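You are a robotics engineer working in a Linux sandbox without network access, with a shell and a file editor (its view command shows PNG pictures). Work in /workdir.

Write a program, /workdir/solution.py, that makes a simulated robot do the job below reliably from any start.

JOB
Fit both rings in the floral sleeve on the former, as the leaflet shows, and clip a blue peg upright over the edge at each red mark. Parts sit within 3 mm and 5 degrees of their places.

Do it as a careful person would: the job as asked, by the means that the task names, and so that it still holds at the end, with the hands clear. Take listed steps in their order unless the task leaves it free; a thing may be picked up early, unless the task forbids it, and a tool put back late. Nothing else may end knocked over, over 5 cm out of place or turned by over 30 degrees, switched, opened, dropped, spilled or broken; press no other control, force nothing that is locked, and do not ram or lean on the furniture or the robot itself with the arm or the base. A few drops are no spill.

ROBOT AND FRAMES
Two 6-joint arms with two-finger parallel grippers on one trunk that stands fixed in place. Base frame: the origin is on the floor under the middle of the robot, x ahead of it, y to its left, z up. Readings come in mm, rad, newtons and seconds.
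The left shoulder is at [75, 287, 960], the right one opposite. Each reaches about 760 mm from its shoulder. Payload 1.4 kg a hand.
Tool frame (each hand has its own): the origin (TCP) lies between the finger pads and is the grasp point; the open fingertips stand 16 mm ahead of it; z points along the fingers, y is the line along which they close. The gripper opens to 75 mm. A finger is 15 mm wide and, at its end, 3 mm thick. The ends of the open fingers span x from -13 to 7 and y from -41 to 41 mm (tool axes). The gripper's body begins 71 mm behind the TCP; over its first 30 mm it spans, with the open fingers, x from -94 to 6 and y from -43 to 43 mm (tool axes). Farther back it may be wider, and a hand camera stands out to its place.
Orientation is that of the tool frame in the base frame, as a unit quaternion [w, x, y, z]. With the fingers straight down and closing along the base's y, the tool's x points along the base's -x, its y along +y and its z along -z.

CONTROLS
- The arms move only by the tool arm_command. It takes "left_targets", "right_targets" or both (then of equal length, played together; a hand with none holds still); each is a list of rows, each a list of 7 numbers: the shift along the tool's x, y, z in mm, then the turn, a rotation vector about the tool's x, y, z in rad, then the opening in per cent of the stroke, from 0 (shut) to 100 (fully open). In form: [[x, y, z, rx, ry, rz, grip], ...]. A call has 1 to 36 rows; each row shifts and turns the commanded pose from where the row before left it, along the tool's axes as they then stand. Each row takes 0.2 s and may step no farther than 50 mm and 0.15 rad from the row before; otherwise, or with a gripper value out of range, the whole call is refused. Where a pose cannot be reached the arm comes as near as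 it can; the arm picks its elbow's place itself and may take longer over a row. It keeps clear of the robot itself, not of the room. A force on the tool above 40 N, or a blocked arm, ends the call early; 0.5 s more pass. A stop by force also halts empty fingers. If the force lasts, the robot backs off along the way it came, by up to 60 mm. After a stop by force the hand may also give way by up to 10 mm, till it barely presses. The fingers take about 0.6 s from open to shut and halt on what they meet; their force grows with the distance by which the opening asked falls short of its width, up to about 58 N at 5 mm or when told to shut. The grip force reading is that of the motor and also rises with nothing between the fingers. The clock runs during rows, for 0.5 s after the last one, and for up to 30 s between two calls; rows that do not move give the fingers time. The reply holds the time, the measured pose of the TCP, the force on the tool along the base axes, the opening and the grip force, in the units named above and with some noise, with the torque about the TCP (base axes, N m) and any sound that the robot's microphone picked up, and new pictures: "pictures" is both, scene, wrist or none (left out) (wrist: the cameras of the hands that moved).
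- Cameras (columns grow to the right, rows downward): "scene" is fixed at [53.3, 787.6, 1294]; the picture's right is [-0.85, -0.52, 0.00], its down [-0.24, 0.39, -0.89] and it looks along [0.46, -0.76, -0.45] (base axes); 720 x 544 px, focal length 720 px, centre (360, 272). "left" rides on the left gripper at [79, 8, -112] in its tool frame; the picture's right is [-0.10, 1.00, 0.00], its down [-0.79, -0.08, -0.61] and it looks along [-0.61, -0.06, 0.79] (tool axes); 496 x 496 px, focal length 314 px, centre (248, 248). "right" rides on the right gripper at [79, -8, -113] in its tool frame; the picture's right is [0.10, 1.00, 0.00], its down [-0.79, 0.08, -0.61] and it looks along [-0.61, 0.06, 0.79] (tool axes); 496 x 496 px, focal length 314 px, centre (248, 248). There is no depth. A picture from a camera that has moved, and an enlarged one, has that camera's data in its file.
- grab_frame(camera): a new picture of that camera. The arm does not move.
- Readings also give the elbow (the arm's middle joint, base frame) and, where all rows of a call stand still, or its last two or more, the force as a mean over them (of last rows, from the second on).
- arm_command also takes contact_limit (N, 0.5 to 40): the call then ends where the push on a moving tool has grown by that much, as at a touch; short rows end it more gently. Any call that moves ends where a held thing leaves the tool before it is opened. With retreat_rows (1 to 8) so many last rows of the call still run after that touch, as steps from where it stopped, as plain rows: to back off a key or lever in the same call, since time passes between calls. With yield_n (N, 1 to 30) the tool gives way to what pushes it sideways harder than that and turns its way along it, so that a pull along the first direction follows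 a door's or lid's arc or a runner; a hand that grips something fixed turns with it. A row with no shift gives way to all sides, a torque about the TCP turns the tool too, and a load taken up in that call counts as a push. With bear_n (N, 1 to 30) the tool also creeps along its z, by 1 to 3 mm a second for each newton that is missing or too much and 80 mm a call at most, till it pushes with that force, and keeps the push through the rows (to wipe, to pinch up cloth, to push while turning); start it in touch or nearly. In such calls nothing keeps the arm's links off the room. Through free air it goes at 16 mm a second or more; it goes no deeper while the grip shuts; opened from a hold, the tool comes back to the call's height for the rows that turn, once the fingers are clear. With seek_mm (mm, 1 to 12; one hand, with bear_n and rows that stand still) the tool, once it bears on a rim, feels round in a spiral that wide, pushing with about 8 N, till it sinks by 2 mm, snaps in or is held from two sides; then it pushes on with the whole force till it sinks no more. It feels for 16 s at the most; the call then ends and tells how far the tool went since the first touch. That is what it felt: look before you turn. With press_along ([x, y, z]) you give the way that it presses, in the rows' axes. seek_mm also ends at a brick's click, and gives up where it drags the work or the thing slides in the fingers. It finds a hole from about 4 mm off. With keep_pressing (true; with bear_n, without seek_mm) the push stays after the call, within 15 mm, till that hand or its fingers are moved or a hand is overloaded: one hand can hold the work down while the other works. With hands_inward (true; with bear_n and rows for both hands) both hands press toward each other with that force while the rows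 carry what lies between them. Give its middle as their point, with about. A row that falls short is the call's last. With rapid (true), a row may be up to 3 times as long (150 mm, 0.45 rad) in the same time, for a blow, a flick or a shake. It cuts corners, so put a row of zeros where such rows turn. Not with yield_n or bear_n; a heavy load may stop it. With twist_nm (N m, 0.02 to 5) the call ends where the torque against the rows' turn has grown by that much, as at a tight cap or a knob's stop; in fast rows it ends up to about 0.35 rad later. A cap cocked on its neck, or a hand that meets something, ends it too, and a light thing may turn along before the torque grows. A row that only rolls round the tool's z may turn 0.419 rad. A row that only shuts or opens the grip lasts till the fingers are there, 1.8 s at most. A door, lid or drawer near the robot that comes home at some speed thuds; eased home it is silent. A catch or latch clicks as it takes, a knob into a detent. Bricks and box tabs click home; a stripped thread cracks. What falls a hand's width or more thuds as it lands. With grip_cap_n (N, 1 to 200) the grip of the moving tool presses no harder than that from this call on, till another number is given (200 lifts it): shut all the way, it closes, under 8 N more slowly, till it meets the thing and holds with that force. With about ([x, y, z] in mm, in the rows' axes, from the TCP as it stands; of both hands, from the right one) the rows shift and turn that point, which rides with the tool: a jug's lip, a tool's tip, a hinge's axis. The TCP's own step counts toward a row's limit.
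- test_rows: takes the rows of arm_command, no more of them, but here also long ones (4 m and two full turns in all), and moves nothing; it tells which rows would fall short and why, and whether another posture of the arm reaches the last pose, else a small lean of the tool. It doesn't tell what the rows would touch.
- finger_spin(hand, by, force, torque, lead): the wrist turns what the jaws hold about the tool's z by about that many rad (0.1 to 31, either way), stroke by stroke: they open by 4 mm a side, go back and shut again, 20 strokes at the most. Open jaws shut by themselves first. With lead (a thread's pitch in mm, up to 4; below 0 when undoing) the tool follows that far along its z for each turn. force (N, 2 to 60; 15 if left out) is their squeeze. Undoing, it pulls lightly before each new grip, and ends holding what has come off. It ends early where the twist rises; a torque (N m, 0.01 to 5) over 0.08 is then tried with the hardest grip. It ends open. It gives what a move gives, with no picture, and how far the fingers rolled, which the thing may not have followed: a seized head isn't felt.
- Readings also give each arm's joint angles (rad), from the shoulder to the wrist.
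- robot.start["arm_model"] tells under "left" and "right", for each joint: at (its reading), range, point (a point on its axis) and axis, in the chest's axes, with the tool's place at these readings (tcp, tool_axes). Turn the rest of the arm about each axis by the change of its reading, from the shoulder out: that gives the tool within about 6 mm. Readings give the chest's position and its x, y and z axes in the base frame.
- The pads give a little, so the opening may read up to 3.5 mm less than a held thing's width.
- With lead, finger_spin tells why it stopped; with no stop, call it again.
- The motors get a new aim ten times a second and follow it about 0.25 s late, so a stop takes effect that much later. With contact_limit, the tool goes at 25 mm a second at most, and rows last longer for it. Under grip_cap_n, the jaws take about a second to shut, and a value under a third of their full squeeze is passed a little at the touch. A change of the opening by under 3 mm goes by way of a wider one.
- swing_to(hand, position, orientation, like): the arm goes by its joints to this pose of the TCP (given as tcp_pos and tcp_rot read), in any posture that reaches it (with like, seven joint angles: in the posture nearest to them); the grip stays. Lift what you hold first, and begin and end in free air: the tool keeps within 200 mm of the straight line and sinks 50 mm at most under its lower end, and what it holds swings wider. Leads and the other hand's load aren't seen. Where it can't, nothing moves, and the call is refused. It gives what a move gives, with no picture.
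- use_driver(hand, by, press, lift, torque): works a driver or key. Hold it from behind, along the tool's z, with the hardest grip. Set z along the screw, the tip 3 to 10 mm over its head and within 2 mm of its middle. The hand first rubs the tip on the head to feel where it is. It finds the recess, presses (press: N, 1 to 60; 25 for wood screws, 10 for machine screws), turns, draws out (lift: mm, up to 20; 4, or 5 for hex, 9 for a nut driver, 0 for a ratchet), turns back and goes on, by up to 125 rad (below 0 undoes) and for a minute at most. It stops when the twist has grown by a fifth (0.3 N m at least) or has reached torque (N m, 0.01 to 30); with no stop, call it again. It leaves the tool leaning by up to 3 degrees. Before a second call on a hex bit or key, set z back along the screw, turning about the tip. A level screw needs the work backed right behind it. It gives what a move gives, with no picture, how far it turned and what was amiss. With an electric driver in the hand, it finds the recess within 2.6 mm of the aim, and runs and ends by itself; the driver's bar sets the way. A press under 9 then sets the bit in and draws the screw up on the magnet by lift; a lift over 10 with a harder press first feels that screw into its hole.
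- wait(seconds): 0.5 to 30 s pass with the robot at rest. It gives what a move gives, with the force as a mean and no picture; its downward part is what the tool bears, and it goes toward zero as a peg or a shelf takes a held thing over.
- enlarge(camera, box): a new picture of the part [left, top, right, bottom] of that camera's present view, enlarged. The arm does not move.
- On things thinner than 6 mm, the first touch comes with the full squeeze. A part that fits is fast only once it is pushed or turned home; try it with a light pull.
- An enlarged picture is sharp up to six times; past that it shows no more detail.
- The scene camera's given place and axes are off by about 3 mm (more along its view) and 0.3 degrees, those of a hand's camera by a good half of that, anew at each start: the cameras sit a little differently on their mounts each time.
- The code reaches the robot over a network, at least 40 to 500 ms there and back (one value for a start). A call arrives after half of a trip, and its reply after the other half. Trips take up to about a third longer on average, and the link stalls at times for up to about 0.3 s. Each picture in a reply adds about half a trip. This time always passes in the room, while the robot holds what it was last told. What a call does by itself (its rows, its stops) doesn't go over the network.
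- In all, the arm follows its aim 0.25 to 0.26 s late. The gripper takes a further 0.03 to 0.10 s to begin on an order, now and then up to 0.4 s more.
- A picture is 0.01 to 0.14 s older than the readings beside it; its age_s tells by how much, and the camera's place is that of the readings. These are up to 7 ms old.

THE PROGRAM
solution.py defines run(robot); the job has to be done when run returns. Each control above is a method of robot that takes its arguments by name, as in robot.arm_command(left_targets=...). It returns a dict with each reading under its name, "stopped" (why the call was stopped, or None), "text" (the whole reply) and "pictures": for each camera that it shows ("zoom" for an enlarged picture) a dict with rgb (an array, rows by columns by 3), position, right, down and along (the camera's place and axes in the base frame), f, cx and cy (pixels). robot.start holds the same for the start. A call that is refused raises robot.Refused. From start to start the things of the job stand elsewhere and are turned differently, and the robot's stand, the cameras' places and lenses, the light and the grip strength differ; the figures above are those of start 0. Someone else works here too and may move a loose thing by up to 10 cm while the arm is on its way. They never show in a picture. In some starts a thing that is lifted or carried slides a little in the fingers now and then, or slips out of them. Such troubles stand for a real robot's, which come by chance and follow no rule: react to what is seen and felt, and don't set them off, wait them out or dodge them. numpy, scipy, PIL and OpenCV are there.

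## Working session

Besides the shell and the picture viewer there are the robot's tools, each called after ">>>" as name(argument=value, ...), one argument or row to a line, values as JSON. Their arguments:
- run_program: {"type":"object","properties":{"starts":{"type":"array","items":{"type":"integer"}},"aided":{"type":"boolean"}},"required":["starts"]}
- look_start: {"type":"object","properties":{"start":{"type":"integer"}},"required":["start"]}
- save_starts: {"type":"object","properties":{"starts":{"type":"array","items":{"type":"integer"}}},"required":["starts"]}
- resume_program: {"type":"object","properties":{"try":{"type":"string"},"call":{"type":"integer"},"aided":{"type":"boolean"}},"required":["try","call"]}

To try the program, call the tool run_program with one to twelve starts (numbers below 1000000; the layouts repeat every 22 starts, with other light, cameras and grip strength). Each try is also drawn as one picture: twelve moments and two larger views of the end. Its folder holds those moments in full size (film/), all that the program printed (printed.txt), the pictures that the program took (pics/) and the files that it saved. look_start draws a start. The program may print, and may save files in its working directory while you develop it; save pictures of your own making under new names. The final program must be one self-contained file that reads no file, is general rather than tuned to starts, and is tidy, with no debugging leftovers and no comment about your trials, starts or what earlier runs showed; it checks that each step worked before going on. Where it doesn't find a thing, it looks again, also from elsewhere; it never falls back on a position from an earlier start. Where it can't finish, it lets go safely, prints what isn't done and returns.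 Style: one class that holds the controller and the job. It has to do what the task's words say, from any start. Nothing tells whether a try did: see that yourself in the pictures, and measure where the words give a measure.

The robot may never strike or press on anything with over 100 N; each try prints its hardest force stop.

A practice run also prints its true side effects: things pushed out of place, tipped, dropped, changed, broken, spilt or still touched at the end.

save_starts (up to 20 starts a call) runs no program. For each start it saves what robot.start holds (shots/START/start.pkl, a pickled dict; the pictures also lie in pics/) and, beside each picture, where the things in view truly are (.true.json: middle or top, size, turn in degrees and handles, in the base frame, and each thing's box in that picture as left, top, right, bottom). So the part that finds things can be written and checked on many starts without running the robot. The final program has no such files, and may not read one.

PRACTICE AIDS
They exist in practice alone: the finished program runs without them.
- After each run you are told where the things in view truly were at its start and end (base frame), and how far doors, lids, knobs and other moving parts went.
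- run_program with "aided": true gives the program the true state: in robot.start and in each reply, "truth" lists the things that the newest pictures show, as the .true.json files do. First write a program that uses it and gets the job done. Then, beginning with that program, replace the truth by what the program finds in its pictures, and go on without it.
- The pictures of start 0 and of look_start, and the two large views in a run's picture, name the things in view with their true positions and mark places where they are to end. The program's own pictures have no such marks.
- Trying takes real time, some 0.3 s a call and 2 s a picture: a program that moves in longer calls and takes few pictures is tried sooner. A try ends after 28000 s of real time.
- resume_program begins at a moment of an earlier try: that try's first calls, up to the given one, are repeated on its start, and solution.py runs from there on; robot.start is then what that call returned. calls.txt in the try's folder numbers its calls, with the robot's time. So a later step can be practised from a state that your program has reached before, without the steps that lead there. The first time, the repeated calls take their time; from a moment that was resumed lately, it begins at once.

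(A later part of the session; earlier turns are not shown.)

```bash
cd /workdir && grep -E 'GAUGE|PEG|=====|cap|settled' runs/022_start0/log.txt | cut -c1-220
```

```text
[140 t196] GAUGE start                  [ 0. -0.] [-0. -0.] [-0.   -0.01] ring [-0.5 -0.7 -0.1] [-0.  -0.1] sleeve [-2.   0.6  0.3] [ 0.3 -0.5]
[143 t201]    settled 0 [-0.7  1.   1.2] [ 0.6  0.  -0.1]
[149 t214]    settled 0 [-0.3 -0.7  0.7] [-0.1  0.1 -0.2]
[156 t222]    settled 5 [-1.9  1.5  0.7] [ 0.3  0.1 -0.1]
[163 t229]    settled 5 [ 1.7 -1.6 -2.7] [-0.1 -0.   0.2]
[166 t233] ===== fastwait 0 4.85 0
[171 t238]    settled 3 [0.2 0.1 0.2] [ 0.2 -0.1  0. ]
[172 t238] PEG before [-0.51 -0.23  0.31] [-0.19  0.17 -0.21]
[173 t238] GAUGE held                   [ 0.33 -0.06] [0.19 0.03] [0.11 0.07]
[175 t241] GAUGE released               [0.15 0.1 ] [0.19 0.48] [-0.37  0.93] ring [-0.4 -0.2  0.1] [-0.1  0.1] sleeve [-0.8  0.4  0.4] [ 0.4 -0.4]
[175 t241] PEG after [-0.12 -0.54  0.51] [ 0.07  0.67 -1.03] 0.92
[177 t246] GAUGE waited                 [0.23 0.01] [0.21 0.37] [-0.52  0.95]
[178 t248] ===== capsee 0 4.85 0
[184 t254]    settled 4 [-0.   0.6  0.5] [ 0.1  0.1 -0.1]
[185 t254] PEG before [ 0.3  -0.53 -0.54] [ 0.   -0.09 -0.03]
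[186 t254] GAUGE held                   [ 0.15 -0.18] [0.15 0.15] [-0.42  0.77]
[187 t257] cap 25 6.8 25.0
[188 t258] cap 14 7.4 14.9
[189 t258] GAUGE cap 14                 [-0.03 -0.45] [0.14 0.09] [-0.49  0.73]
[190 t260] cap 9 7.9 12.9
[191 t260] GAUGE cap 9                  [-0.01 -0.46] [0.14 0.05] [-0.56  0.67]
[192 t262] cap 6 8.7 9.7
[193 t262] GAUGE cap 6                  [-0.02 -0.46] [0.09 0.18] [-0.41  0.82]
[194 t264] cap 4 8.8 6.2
[195 t264] GAUGE cap 4                  [ 0.03 -0.52] [0.1  0.15] [-0.42  0.8 ]
[196 t265] cap 2.5 8.9 6.9
[197 t265] GAUGE cap 2.5                [ 0.07 -0.56] [0.16 0.06] [-0.49  0.73]
[198 t267] cap 1.5 8.9 6.0
[199 t267] GAUGE cap 1.5                [ 0.09 -0.59] [0.13 0.03] [-0.56  0.69]
[200 t269] cap 1 8.9 6.0
[201 t269] GAUGE cap 1                  [ 0.14 -0.43] [ 0.13 -0.01] [-0.3   0.53]
[204 t272] GAUGE released               [-0.03 -0.71] [ 0.08 -0.09] [-0.4   0.56] ring [-0.3 -0.1  0.1] [-0. -0.] sleeve [-0.6  0.5  0.4] [ 0.4 -0.4]
[204 t272] PEG after [ 0.6  -0.29 -0.46] [ 0.08  1.08 -0.9 ] 0.98
[205 t274] ===== fast 0 0 0
[212 t282]    settled 5 [-0.3 -3.1  3.8] [-0.7  0.1  0.1]
[214 t284]    settled 1 [ 0.1 -0.1  0.3] [ 0.  -0.1  0.1]
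[215 t284] PEG before [-1.55  0.75 -1.04] [ 0.15 -4.88 -0.11]
[216 t284] GAUGE held                   [ 0.28 -0.8 ] [ 0.24 -0.3 ] [-0.51  0.44]
[218 t287] GAUGE released               [ 0.3  -0.81] [ 0.25 -0.28] [-0.51  0.45] ring [-0.2 -0.2  0.1] [-0.  0.] sleeve [-0.5  0.4  0.4] [ 0.3 -0.4]
[218 t287] PEG after [-1.8   0.58 -0.65] [ 0.52 -3.55 -0.68] 0.92
[219 t290] ===== fast -2.5 4.85 0
[226 t297]    settled 5 [ 1.  -2.5  2.4] [-1.  -0.1 -0. ]
[232 t304]    settled 5 [-0.4 -1.8  6. ] [-0.9  0.  -0.1]
[233 t304] PEG before [ 1.2   1.68 -8.8 ] [ 0.9  -0.14 -0.01]
[234 t304] GAUGE held                   [ 0.04 -1.51] [nan nan] [-0.37 -0.05]
[236 t307] GAUGE released               [ 0.31 -1.32] [nan nan] [-0.45  0.2 ] ring [-0.  -0.2  0.5] [-0.8  1. ] sleeve [-0.5  0.5  0.5] [ 0.4 -0.5]
[236 t307] PEG after [ 1.59  1.86 -8.76] [0.85 0.49 0.34] 0.98
[237 t309] ===== ramp 0 4.85 0
[244 t317]    settled 5 [-0.4  1.3  2.3] [-0.3  0.1  0. ]
[249 t322]    settled 4 [-0.2 -0.8 -0.3] [-0.7 -0.1 -0.1]
[250 t322] PEG before [ 1.09 -0.19  0.08] [ 0.63 -0.06  0.14]
[251 t322] GAUGE held                   [-0.31 -1.72] [-0.17 -0.99] [-0.78 -0.2 ]
[254 t332] GAUGE released               [-0.2  -1.83] [-0.15 -1.08] [-0.84 -0.28] ring [-0.  -0.   0.2] [-0.  0.] sleeve [-0.5  0.7  0.5] [ 0.4 -0.5]
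[254 t332] PEG after [ 0.77 -1.66  1.59] [ 0.34  0.59 -0.44] 0.91
[255 t334] ===== fast 0 -3 0
[262 t342]    settled 5 [-0.2  1.2  0.4] [-0.1 -0.   0.1]
[263 t342] PEG before [-3.16 -0.96 -0.71] [ 0.12 -7.85 -0.13]
[264 t342] GAUGE held                   [ 0.37 -2.11] [ 0.55 -1.29] [-0.19 -0.52]
[266 t344] GAUGE released               [ 0.89 -1.67] [ 0.93 -1.22] [ 0.57 -0.67] ring [-0.4 -0.4  0.3] [-0.2  0.2] sleeve [-0.7  0.2  0.5] [ 0.4 -0.4]
[266 t344] PEG after [-3.09 -1.06 -0.46] [ 0.41 -7.47 -0.77] 0.9
[267 t347] ===== fast 0 8 0
[274 t355]    settled 5 [ 0.8 -1.8 -1.8] [-1.1 -0.1 -0.2]
[280 t361]    settled 5 [0.1 1.2 1. ] [-0.6 -0.  -0. ]
[281 t361] PEG before [ 2.37 -1.02 -1.36] [0.68 3.06 0.1 ]
[282 t361] GAUGE held                   [ 1.2  -2.43] [ 1.56 -1.52] [ 0.97 -0.74]
[284 t364] GAUGE released               [ 2.81 -1.31] [ 3.25 -0.74] [ 2.85 -0.42] ring [-0.4 -0.1  0.4] [-0.8  0.5] sleeve [-0.2  0.5  0.6] [ 0.2 -0.7]
[284 t364] PEG after [ 2.36 -0.93 -0.93] [ 0.59  4.85 -1.19] 0.91
[285 t367] ===== cap -1.5 2 0
[292 t374]    settled 5 [-0.6  1.  -1.8] [-0.5  0.  -0.2]
[297 t380]    settled 4 [0.1 0.4 0.1] [-0.6  0.  -0. ]
[298 t380] PEG before [-1.28 -0.28 -1.78] [ 0.72 -2.91  0.01]
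[299 t380] GAUGE held                   [ 2.7  -2.96] [ 3.36 -1.71] [ 2.71 -0.73]
[300 t382] cap 25 4.7 24.4
[301 t384] cap 14 5.1 12.7
[302 t385] cap 9 5.1 12.6
[303 t386] cap 6 5.8 10.6
[304 t387] cap 4 7.4 8.0
[305 t388] cap 2.5 7.5 6.1
[306 t390] cap 1.5 7.3 6.0
[307 t391] cap 1 7.3 6.0
[310 t394] GAUGE released               [ 2.78 -3.02] [ 3.34 -1.79] [ 2.57 -0.74] ring [-0.2  0.   0.3] [-0.1  0.1] sleeve [-0.4  0.6  0.5] [ 0.3 -0.5]
[310 t394] PEG after [-0.84 -0.15 -2.03] [ 1.05 -1.93 -0.24] 0.95
[311 t397] ===== fast 0 4.85 0
[318 t404]    settled 5 [ 0.6  0.9 -2. ] [-0.7 -0.  -0.1]
[321 t407]    settled 2 [-0.3  0.6 -0.1] [-0.9  0.1 -0.1]
[322 t407] PEG before [ 0.57 -0.95 -0.11] [ 0.9  -0.13  0.08]
[323 t407] GAUGE held                   [ 2.67 -3.16] [ 3.34 -1.96] [ 2.67 -1.02]
[325 t410] GAUGE released               [ 2.68 -3.18] [ 3.32 -1.95] [ 2.73 -0.99] ring [-0.2 -0.   0.2] [-0.  0.] sleeve [-0.3  0.5  0.5] [ 0.3 -0.5]
[325 t410] PEG after [ 0.55 -0.97  0.24] [0.83 1.17 0.16] 0.86
[326 t413] ===== fast -2 0 0
[330 t418]    settled 2 [-0.7 -0.1  0.7] [-0.9 -0.1  0.1]
[336 t424]    settled 5 [-0.4  2.2 -2.2] [-0.3 -0.  -0.1]
[337 t424] PEG before [-1.41 -2.53 -0.05] [ 0.27 -4.87  0.23]
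[338 t424] GAUGE held                   [ 2.39 -3.38] [ 3.09 -2.14] [ 2.3  -1.03]
[340 t427] GAUGE released               [ 2.55 -3.29] [ 3.09 -2.02] [ 2.39 -1.05] ring [-0.  -0.   0.2] [-0.  0.] sleeve [-0.3  0.5  0.5] [ 0.3 -0.5]
[340 t427] PEG after [-1.23 -2.44  0.13] [ 0.9  -4.41 -0.05] 0.86
[341 t430] ===== fast 1.5 2 0
[348 t438]    settled 5 [-0.2  2.4 -3.8] [-0.4 -0.  -0.3]
[351 t441]    settled 2 [ 0.1 -1.   0.6] [-1.1 -0.  -0.1]
[352 t441] PEG before [-0.94  0.12  0.68] [ 1.12 -2.91  0.08]
[353 t441] GAUGE held                   [ 2.55 -3.53] [ 3.21 -2.19] [ 2.33 -1.01]
[355 t444] GAUGE released               [ 2.57 -3.56] [ 3.22 -2.19] [ 2.37 -1.  ] ring [-0.1 -0.1  0.2] [-0.1  0.2] sleeve [-0.3  0.5  0.5] [ 0.3 -0.5]
[355 t444] PEG after [-0.94  0.02  0.93] [ 1.28 -2.11 -0.34] 0.9
```

```bash
cd /workdir && wc -l *.py && cat e7.py gauge.py
```

```text
     66 arm.py
     35 base.py
     10 build.py
    388 core.py
     49 couple.py
     35 creep.py
     36 creep2.py
     16 dbg.py
     73 dev.py
     46 dry.py
     10 dry1.py
     28 e5.py
     29 e6.py
     33 e7.py
     42 ea.py
     19 eb.py
     23 em.py
     40 exp1.py
     24 exp2.py
     24 exp3.py
     31 exp4.py
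     17 fing.py
     15 fing2.py
     19 fing3.py
     36 fing4.py
     39 fm.py
     43 fm2.py
     16 fr.py
     22 gauge.py
     67 geo.py
     10 j.py
    293 job.py
     40 kin.py
    130 kit.py
     20 leaf.py
     20 lib.py
      4 m1.py
      9 m2.py
     56 m3.py
     11 m4.py
     42 m5.py
     12 mm.py
     10 mont.py
     10 montf.py
     30 pegm.py
    252 pegs.py
     14 plot.py
     28 reach.py
     17 reach2.py
     23 reach3.py
     20 replay.py
     16 sa.py
   1764 solution.py
   1727 solution_018.py
     22 stalk.py
     13 summ.py
     19 sv.py
     17 t1.py
     20 t2.py
     20 t3.py
      7 t4.py
     44 turnreach.py
    500 vis.py
   6551 total
def run(robot):
    j=begin(robot); j.verbose=True; h='right'; mark=4; arm=j.arms[h]
    g=Gauge(j,'left'); g('start')
    tilt=j.peg_tilt(h,yaw_of(j.peg_place(mark))).tilt
    j.fetch_peg(h,tilt); peg=arm.held
    j.lower_peg(h,mark)
    def cap(n): j.note(j.robot.arm_command(right_targets=[[0,0,0,0,0,0,0]]*2,grip_cap_n=n))
    def cycle(mode,dz=0,lean=4.85,out=0):
        j.debug('=====',mode,dz,lean,out)
        for k in range(3):
            j.watch_peg(h,mark,own=(k==0))
            base=j.peg_place(mark); place=base@pose([out,0,dz])@about(-Z*26.6,Y*(lean-4.85)*DEG)
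            e=offset(inv(place)@j.carried(h).pose@pose(-Z*26),pose(-Z*26)); within=spread([0.8,1.5,0.9],[2,1,3])
            if (np.abs(e)<within).all() or k==2: break
            j.settle(h,place@inv(arm.load.pose),0.9*within,apply(arm.load.pose,-Z*26),place[:3,:3])
        e=j.peg_error(mark,j.carried(h).pose); j.debug('PEG before',e[:3],e[3:]/DEG)
        g('held',False)
        if mode.startswith('cap'):
            for n in (25,14,9,6,4,2.5,1.5,1):
                cap(n); j.debug('cap',n,j.width(h),j.readings[h+'_finger_force'])
                if mode=='capsee' and n<20: g(f'cap {n}',False)
        if mode=='ramp':
            w=j.width(h); j.note(j.robot.arm_command(right_targets=[[0,0,0,0,0,0,x/0.75] for x in np.linspace(w-4,w+8,24)]))
        j.let_go(h,16)
        if mode.startswith('cap'): j.note(j.robot.arm_command(right_targets=[[0,0,0,0,0,0,arm.grip]],grip_cap_n=200))
        j.world[peg]=thing(peg_solids(11.3*DEG),j.world[peg].pose,doubt(1.2,3.5),doubt(0.2,0.3))
        g('released')
        e=j.peg_error(mark,j.world[peg].pose); j.debug('PEG after',e[:3],e[3:]/DEG,j.world[peg].share)
        if mode=='fastwait':
            j.note(j.robot.wait(seconds=3)); g('waited',False)
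        j.squeeze_peg(h,peg)
    for c in [('fastwait',),('capsee',),('fast',0,0),('fast',-2.5),('ramp',),('fast',0,-3),('fast',0,8),('cap',-1.5,2),('fast',),('fast',-2,0),('fast',1.5,2)]:
        cycle(*c)
def _patch(v,cam,az,z0=72,z1=108):
    a=az+np.arange(-16,16,0.25)/75; z=np.arange(z0,z1,0.25)
    px=project(v,cam,(75*spoke(a))[None]+Z*z[:,None,None]).astype(np.float32)
    if px.min()<0 or px.max()>495: return None
    return cv2.remap(v.channels[...,0]+v.channels[...,1],px,None,cv2.INTER_CUBIC)
def _shift(a,b):
    if a is None or b is None: return np.array([np.nan]*2)
    f=lambda x: x-cv2.GaussianBlur(x,(0,0),12)
    m=cv2.matchTemplate(f(b),f(a)[24:-24,24:-24],cv2.TM_CCOEFF_NORMED); y,x=np.unravel_index(m.argmax(),m.shape)
    if m.max()<.75 or min(x,y)==0 or max(x,y)==48: return np.array([np.nan]*2)
    s=lambda l,c,r:0.5*(r-l)/(2*c-l-r)
    return np.array([x-24+s(*m[y,x-1:x+2]),y-24+s(*m[y-1:y+2,x])])*0.25
class Gauge:
    def __init__(s,j,eye): s.j,s.eye,s.ref=j,eye,None
    def __call__(s,tag,look=True):
        j=s.j; v=j.snap(s.eye,Z*118,230)
        if s.ref is None: s.cam=j.camera(s.eye).pose
        az=bearing(s.cam[:3,3]); ps=[_patch(v,s.cam,az+d*DEG) for d in (-40,0,40)]
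        s.ref=s.ref or ps
        if look: j.look(s.eye,view=v)
        r=j.world['spoked'].pose; sl=j.world['sleeve'].pose
        j.debug('GAUGE',f'{tag:22s}',*[_shift(a,b).round(2) for a,b in zip(s.ref,ps)],*(['ring',(r[:3,3]-Z*SEAT).round(1),(r[:2,2]/DEG).round(1),'sleeve',(sl[:3,3]-Z*LEDGE).round(1),(sl[:2,2]/DEG).round(1)] if look else []))
```

```bash
cd /workdir && cat core.py
```

```text
from kit import *

HANDS = ('left', 'right')
STROKE = 75.0
FRICTION = np.array([3.4, 17, 8, 9.5, 5, 5.3]) * 1e-3    # how far each joint trails its command, rad
SOFT_STEP = np.array([2, 1.5, 6, 9, 2.5, 2]) * 1e-3      # a joint trails less in steps smaller than this, rad
PLAY = np.array([4, 1, 1, 1, 2, 2]) * 1e-3               # half the play between motor and link, rad
BOARD_HEIGHT = 750.0                                     # a first guess at a table top; the pictures correct it
NAMES = {'plain': 'plain ring', 'sleeve': 'sleeve', 'spoked': 'spoked ring'}


class Trouble(Exception):
    """A step did not work."""


def other(hand):
    return HANDS[hand == 'left']


def found(item, share=0.7, count=25):
    return item.seen >= count and item.share >= share


class Job:
    def __init__(self, robot):
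        self.robot = robot
        self.readings = dict(robot.start)
        self.board = np.eye(4)
        self.world = {}
        self.racked, self.clipped = set(range(9)), {}
        self.arms = {}
        for hand in HANDS:
            chain = calibrate_chain(make_chain(robot.start, hand))
            self.arms[hand] = Rec(chain=chain, q=chain.at, aim=chain.at, sag=np.zeros(6),
                                  play=np.zeros(6), travel=np.zeros(6), grip=100.0,
                                  sightings=[], bodies={}, held=None, load=None, lens=make_view(robot.start['pictures'][hand]))
        self.note(robot.start)
        for arm in self.arms.values():
            arm.mount = inv(forward(arm.chain, arm.q)[0]) @ arm.lens.pose

    # ------------------------------------------------------------ readings and their errors

    def note(self, reply):
        """Takes in a reply; the joint readings are sharpened with the tool's finer position."""
        self.readings.update(reply)
        for hand, arm in self.arms.items():
            q = np.array(self.readings[hand + '_joint angles'])[JOINTS]
            w, x, y, z = self.readings[hand + '_tcp_rot']
            read = pose(self.readings[hand + '_tcp_pos'], Rotation.from_quat([x, y, z, w]).as_matrix())
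            tool, jacobian = forward(arm.chain, q)
            weight = 1 / spread(0.12, 0.05)
            a = jacobian * weight[:, None]
            q = q + np.linalg.solve(a.T @ a + np.eye(6) / 0.5e-3 ** 2, a.T @ (offset(read, tool) * weight))
            change = q - arm.q
            arm.play = np.clip(arm.play + change / PLAY, -1, 1)
            arm.travel = arm.travel + np.where(np.abs(change) > 0.8e-3, np.abs(change), 0)
            arm.q = q
        return reply

    def width(self, hand):
        return self.readings[hand + '_grip_width']

    def posture(self, hand, q, play=None):
        """The tool's pose as read (board frame), and the terms in which the reading's error is modelled."""
        arm = self.arms[hand]
        tool, jacobian = forward(arm.chain, q)
        base = carry(tool[:3, 3] - arm.chain.points[0])
        own = np.kron(np.eye(2), tool[:3, :3])
        load = (carry(tool[:3, :3] @ [-44, 0, -120]) @ jacobian)[2] / 500
        terms = np.c_[jacobian * 2.5 * DEG, base * spread(15, 2), own * spread(3, 1), jacobian * load * DEG,
                      jacobian * (q - arm.chain.at) * 0.7 * DEG, jacobian * PLAY * (arm.play if play is None else play)]
        to_board = np.kron(np.eye(2), self.board[:3, :3].T)
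        return Rec(q=q, pose=inv(self.board) @ tool, terms=to_board @ terms, jacobian=to_board @ jacobian,
                   travel=arm.travel + np.abs(q - arm.q))

    @staticmethod
    def stacked(postures):
        return Rec(**{key: np.array([vars(p)[key] for p in postures]) for key in ('q', 'terms', 'jacobian', 'travel')})

    @staticmethod
    def kinship(a, b):
        """Covariance of the reading errors between two stacks of postures."""
        near = np.exp(-0.5 * ((a.q[:, None] - b.q) ** 2).sum(2) / 0.6 ** 2)
        recent = np.exp(-np.abs(a.travel[:, None] - b.travel) / 0.02) * (0.3 * PLAY) ** 2
        out = (a.jacobian[:, None] * recent[:, :, None]) @ b.jacobian.transpose(0, 2, 1)
        out = (out + near[:, :, None, None] * doubt(1.5, 0.3)).transpose(0, 2, 1, 3).reshape(6 * len(a.q), -1)
        return out + a.terms.reshape(len(out), -1) @ b.terms.reshape(6 * len(b.q), -1).T

    def learn(self, hand, tool, point, unsure):
        """Adds a sighting of where the tool truly is, with the covariance that it has about that point."""
        arm = self.arms[hand]
        here = self.posture(hand, arm.q)
        lever = carry(tool[:3, 3] - point)
        here.error, here.doubt = offset(tool, here.pose), lever @ unsure @ lever.T + doubt(0.1, 0.03)
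        if len(arm.sightings) >= 40:
            qs = np.array([s.q for s in arm.sightings] + [arm.q])
            gaps = np.linalg.norm(qs[:, None] - qs, axis=2) + np.tril(np.full((len(qs),) * 2, 99.0))
            del arm.sightings[gaps.min(1)[:-4].argmin()]
        arm.sightings.append(here)
        arm.stack = self.stacked(arm.sightings)
        arm.precision = np.linalg.inv(self.kinship(arm.stack, arm.stack) + block_diag(*[s.doubt for s in arm.sightings]))
        arm.weights = arm.precision @ np.concatenate([s.error for s in arm.sightings])

    def truly(self, hand, here):
        arm = self.arms[hand]
        return nudge(here.pose, self.kinship(self.stacked([here]), arm.stack) @ arm.weights) if arm.sightings else here.pose

    def tool(self, hand):
        """The tool's true pose in the board's frame."""
        return self.truly(hand, self.posture(hand, self.arms[hand].q))

    def tool_doubt(self, hand, point):
        """The covariance of the tool's pose, about that point."""
        arm = self.arms[hand]
        here = self.posture(hand, arm.q)
        unsure = self.kinship(self.stacked([here]), self.stacked([here]))
        if arm.sightings:
            link = self.kinship(self.stacked([here]), arm.stack)
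            unsure = unsure - link @ arm.precision @ link.T
        lever = carry(point - self.truly(hand, here)[:3, 3])
        return lever @ unsure @ lever.T

    def solve(self, hand, goal, rounds=2):
        """Joint readings at which the tool truly stands at the goal, with the reach and joint room to spare."""
        chain = self.arms[hand].chain
        read = goal
        for _ in range(rounds):
            here = self.posture(hand, inverse(chain, self.board @ read)[0], np.zeros(6))
            read = goal @ inv(self.truly(hand, here)) @ here.pose
        return inverse(chain, self.board @ read)

    # ------------------------------------------------------------ planning

    def shoulder(self, hand):
        return apply(inv(self.board), self.arms[hand].chain.points[0])

    def reach(self, hand, *goals):
        """The reach that the arm has to spare at the hardest of the goals; a near joint limit counts too."""
        return min(min(spare, 200 * room) for _, spare, room in (self.solve(hand, goal, 1) for goal in goals))

    def best_tilt(self, hand, goals, low, high):
        """The tilt (from low to high degrees) that suits the goals which a function of it gives, with its cost."""
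        options = []
        for tilt in np.arange(low, high + 0.1, 2.0):
            spare = self.reach(hand, *goals(tilt * DEG))
            cost = tilt + 2 * max(tilt - 62, 0) + 2 * max(26 - spare, 0) + 1000 * (spare < 6)
            options.append(Rec(tilt=tilt * DEG, cost=cost))
            if spare > 26:
                break
        return min(options, key=lambda option: option.cost)

    def lifted(self, hand, goal, height):
        """The goal raised by that height; drawn in and turned to point away from the shoulder if the arm needs it."""
        back = unit((self.shoulder(hand) - goal[:3, 3]) * [1, 1, 0])
        swing = np.clip(wrap(bearing(-back) + np.pi / 2 - bearing(goal[:3, 1])), *np.array([-0.4, 0.4]) * height * DEG)
        options = []
        for ease in np.linspace(0, 1, 9):
            option = pose(goal[:3, 3] + height * (Z + ease * back), turn(Z * ease * swing) @ goal[:3, :3])
            options.append((self.reach(hand, option), option))
            if options[-1][0] > 10:
                break
        return max(options, key=lambda option: option[0])[1]

    def leaned(self, hand, goal, pivot):
        """The goal, with the fingers tipped up about the pivot no more than the arm's reach asks for."""
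        for extra in np.arange(0, 20, 1.0) * DEG:
            result = about(pivot, -goal[:3, 1] * extra) @ goal
            if self.reach(hand, result) > 7:
                return result
        raise Trouble('a place is out of reach')

    def clearance(self, hand, tool, width, *touched):
        """How near the hand and its load come there to the table and to what they are not meant to touch."""
        arm, width = self.arms[hand], round(width)
        if width not in arm.bodies:
            arm.bodies[width] = thing(hand_body(width, arm.mount), np.eye(4))
        riding = [moved(item, tool @ item.pose) for item in (arm.bodies[width], arm.load) if item]
        return min([apply(a.pose, a.cloud)[:, 2].min() + 12 for a in riding]
                   + [gap(a, b) for a in riding for name, b in self.world.items() if name not in touched])

    def vantage(self, hand, target, aside=0.0, distance=330.0, dip=40 * DEG):
        """A pose from which the hand's camera sees the target below its fingers; flatter where the reach asks for it."""
        for ease in np.linspace(0, 1, 11):
            heading, slope = bearing(target - self.shoulder(hand)) + aside * (1 - ease / 2), dip * (1 - ease / 2)
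            axes = tool_axes(heading, 70 * DEG - slope)
            eye = target + (distance + 80 * ease) * (np.sin(slope) * Z - np.cos(slope) * spoke(heading))
            goal = pose(eye - axes @ self.arms[hand].mount[:3, 3], axes)
            if self.reach(hand, goal) > 20:
                return goal
        raise Trouble('there is no place to look from')

    # ------------------------------------------------------------ moving

    def play(self, hand, aims):
        """Commands these joint angles in turn, with a row or more for each."""
        arm = self.arms[hand]
        aims, last, rows = list(aims), forward(arm.chain, arm.aim)[0], []
        while aims:
            here = forward(arm.chain, aims[0])[0]
            step = inv(last) @ here
            row = np.r_[step[:3, 3], rotvec(step[:3, :3]), arm.grip]
            if np.linalg.norm(row[:3]) > 49 or np.linalg.norm(row[3:6]) > 0.148:
                aims.insert(0, (arm.aim + aims[0]) / 2)
            else:
                rows.append(row.tolist())
                last, arm.aim = here, aims.pop(0)
        for first in range(0, len(rows), 36):
            reply = self.note(self.robot.arm_command(**{hand + '_targets': rows[first:first + 36]}))
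            self.debug_send(hand, len(rows))
            if reply['stopped']:
                self.debug('STOP', reply['text'])
                self.swing(hand, arm.q)
                raise Trouble(f'the {hand} arm was stopped: {reply["stopped"]}')

    def swing(self, hand, q):
        """Goes to these joint angles by swing_to, which also fixes what the arm is commanded to."""
        arm = self.arms[hand]
        goal = forward(arm.chain, q)[0]
        x, y, z, w = Rotation.from_matrix(goal[:3, :3]).as_quat()
        self.note(self.robot.swing_to(hand=hand, position=goal[:3, 3].tolist(), orientation=[w, x, y, z],
                                      like=np.insert(q, 2, 0.0).tolist()))
        arm.aim = q

    def follow(self, hand, way_points, pace):
        """Runs through joint way points, leading each joint by its friction; pace is mm a row."""
        arm = self.arms[hand]
        self.debug_go(hand, way_points)
        last, steps = arm.q, []
        for q in way_points:
            count = int(np.linalg.norm((forward(arm.chain, q)[1] @ (q - last))[:3]) / pace * 0.9) + 1
            steps += list(np.linspace(last, q, count + 1)[1:])
            last = q
        lead = arm.sag + FRICTION * np.tanh(np.diff([arm.q] + steps, axis=0) / SOFT_STEP)
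        self.play(hand, np.clip(steps + lead, *arm.chain.limits.T))

    def straight(self, hand, last, *goals):
        """Joint way points along straight lines from a pose through the goals."""
        way_points = []
        for goal in goals:
            step = offset(goal, last)
            count = int(max(np.linalg.norm(step[:3]) / 42, np.linalg.norm(step[3:]) / 0.125)) + 1
            way_points += [self.solve(hand, nudge(last, step * (k + 1) / count))[0] for k in range(count)]
            last = goal
        return way_points

    def go(self, hand, *goals, pace=42.0):
        """Moves along straight lines through the goals."""
        self.follow(hand, self.straight(hand, self.tool(hand), *goals), pace)

    def travel(self, hand, goal):
        """Goes up, across and down to the goal, so high that the hand and its load clear everything."""
        start, width = self.tool(hand), self.arms[hand].grip * STROKE / 100
        for height in np.arange(min(start[2, 3], goal[2, 3]), 460, 20):
            up, down = (self.lifted(hand, end, max(height - end[2, 3], 0)) for end in (start, goal))
            step = offset(down, up)
            count = int(np.linalg.norm(step[:3]) / 30 + np.linalg.norm(step[3:]) / 0.3) + 2
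            across = np.linspace(self.solve(hand, up)[0], self.solve(hand, down)[0], count)
            if all(self.clearance(hand, self.truly(hand, self.posture(hand, q)), width) > 15 for q in across):
                way_points = self.straight(hand, start, up) + list(across[1:]) + self.straight(hand, down, goal)
                return self.follow(hand, way_points, 45.0)
        raise Trouble('there is no free way')

    def rise(self, hand, height, pace=12.0):
        """Moves straight up or down with the three joints that work in the arm's upright plane."""
        arm = self.arms[hand]
        tool = self.tool(hand)
        heights = np.linspace(0, height, int(abs(height) / pace) + 2)
        qs = np.array([self.solve(hand, raised(tool, h))[0] for h in heights])
        self.follow(hand, arm.q + (qs[1:] - qs[0]) * [0, 1, 1, 1, 0, 0], pace)

    def settle(self, hand, goal, within, point=(0, 0, 0), axes=np.eye(3), tries=5):
        """Brings a point of the tool to its goal by small moves; within is a spread along the axes.

        The shoulder's lift is the roughest joint, so it is left still where the others can do the work.
        """
        arm = self.arms[hand]
        scale = np.kron(np.eye(2), axes.T) / within[:, None]
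        for attempt in range(tries + 1):
            tool = self.tool(hand)
            error = scale @ offset(goal @ pose(point), tool @ pose(point))
            if np.abs(error).max() < 1 or attempt == tries:
                self.debug_settled(hand, attempt, error * within)
                return np.abs(error).max() < 1
            rates = scale @ carry(tool[:3, :3] @ point) @ self.posture(hand, arm.q).jacobian
            options = []
            for lift in (0, 1):
                a = rates * [1, lift, 1, 1, 1, 1]
                change = np.linalg.solve(a.T @ a + np.eye(6) / 0.1 ** 2, a.T @ error)
                options.append((((error - a @ change) ** 2).sum() + 0.3 * ((a[:, 1] * 3e-3) ** 2).sum(), change))
            change = min(options, key=lambda option: option[0])[1]
            if abs(change[0]) > 1e-3:
                change[0] += PLAY[0] * (np.sign(change[0]) - arm.play[0])
            aim = arm.q + change
            self.follow(hand, [aim], pace=8.0)
            arm.sag = np.clip(arm.sag + 0.3 * np.clip(aim - arm.q, -0.01, 0.01), -0.02, 0.02)
            self.debug_settle(hand, error, change, change + arm.q - aim)

    def set_grip(self, hand, width):
        arm = self.arms[hand]
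        arm.grip = 100 * width / STROKE
        self.play(hand, [arm.aim])

    # ------------------------------------------------------------ looking

    def snap(self, hand, point=None, size=None):
        """A new picture of that hand's camera; with a point, enlarged to show that size around it."""
        if point is None:
            return make_view(self.note(self.robot.grab_frame(camera=hand))['pictures'][hand])
        arm = self.arms[hand]
        camera = self.tool(hand) @ arm.mount
        half = np.clip(arm.lens.f * size / 2 / apply(inv(camera), point)[2], arm.lens.size.min() / 12, arm.lens.size.min() / 2)
        middle = np.clip(project(arm.lens, camera, point), half, arm.lens.size - half)
        box = [int(n) for n in np.r_[middle - half, middle + half]]
        return make_view(self.note(self.robot.enlarge(camera=hand, box=box))['pictures']['zoom'])

    def camera(self, hand):
        """That hand's camera as expected, with what rides in front of it."""
        arm = self.arms[hand]
        place = self.tool(hand) @ arm.mount
        screens = [thing(hand_solids(self.width(hand)), np.eye(4))] + [arm.load] * (arm.held is not None)
        return Rec(pose=place, doubt=self.tool_doubt(hand, place[:3, 3]) + doubt(0.5, 0.15),
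                   screens=[reframed(s, inv(arm.mount)) for s in screens])

    def carried(self, hand):
        """What that hand holds, in the board's frame."""
        return reframed(self.arms[hand].load, self.tool(hand))

    def match(self, hand, view, camera, things):
        """Fits the named things to a picture; the other things only hide."""
        screens = [item for name, item in self.world.items() if name not in things]
        screens.append(thing(hand_solids(self.width(other(hand)) + 2), self.tool(other(hand))))
        result = fit(view, camera, list(things.values()), screens)
        result.things = dict(zip(things, result.things))
        return result

    def look(self, hand, point=None, size=None, view=None):
        """Takes a picture and learns from it where the hands, the things and what is held truly are."""
        arm = self.arms[hand]
        view = view or self.snap(hand, point, size)
        things = {name: moved(item, item.pose, item.doubt + item.slack) for name, item in self.world.items()}
        result = self.match(hand, view, self.camera(hand), things)
        self.debug_look(hand, view, result)
        result.view, result.good = view, result.score > 0.42
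        if result.good:
            self.learn(hand, result.camera.pose @ inv(arm.mount), result.camera.pose[:3, 3], result.camera.doubt)
        for name, item in result.things.items():
            if result.good and found(item, 0.55):
                self.world[name] = item
            else:
                self.world[name].seen, self.world[name].share = item.seen, item.share * result.good
        result.camera.doubt = np.zeros((6, 6))
        result.camera.screens = result.camera.screens[:1]
        for holder in HANDS:
            if self.arms[holder].held is not None and (result.good or holder == hand):
                self.track(holder, hand, result)
        return result

    def track(self, holder, hand, result):
        """Finds what a hand holds in a picture, and shares out the news between the hand's pose and its hold."""
        arm = self.arms[holder]
        load = self.carried(holder)
        load.doubt = load.doubt + load.slack
        if holder == hand:
            camera = moved(result.camera, self.tool(hand) @ arm.mount)
            before = load.doubt
        else:
            camera = result.camera
            before = load.doubt + self.tool_doubt(holder, load.pose[:3, 3]) + doubt(0.2, 0.1)
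        outcome = self.match(hand, result.view, camera, {'load': moved(load, load.pose, before)})
        self.debug_look(hand, result.view, outcome, load)
        seen = outcome.things['load']
        if found(seen, 0.55):
            if holder != hand:
                self.learn(holder, seen.pose @ inv(arm.load.pose), seen.pose[:3, 3], seen.doubt + load.doubt)
                gain = load.doubt @ np.linalg.inv(before)
                seen.doubt = load.doubt - gain @ (before - seen.doubt) @ gain.T
            arm.load = reframed(seen, inv(self.tool(holder)))
        arm.load.seen, arm.load.share = seen.seen, seen.share

    def calibrate_camera(self, hand, view):
        """Finds where the camera sits on its mount from the open fingers in its picture."""
        arm = self.arms[hand]
        camera = Rec(pose=arm.mount, doubt=doubt(2.5, 0), screens=[])
        result = fit(view, camera, [thing(finger_contours(self.width(hand)), np.eye(4))])
        self.debug('mount', hand, result.camera.pose[:3, 3], arm.mount[:3, 3], result.score)
        if found(result.things[0]):
            arm.mount = result.camera.pose
        return found(result.things[0])
```

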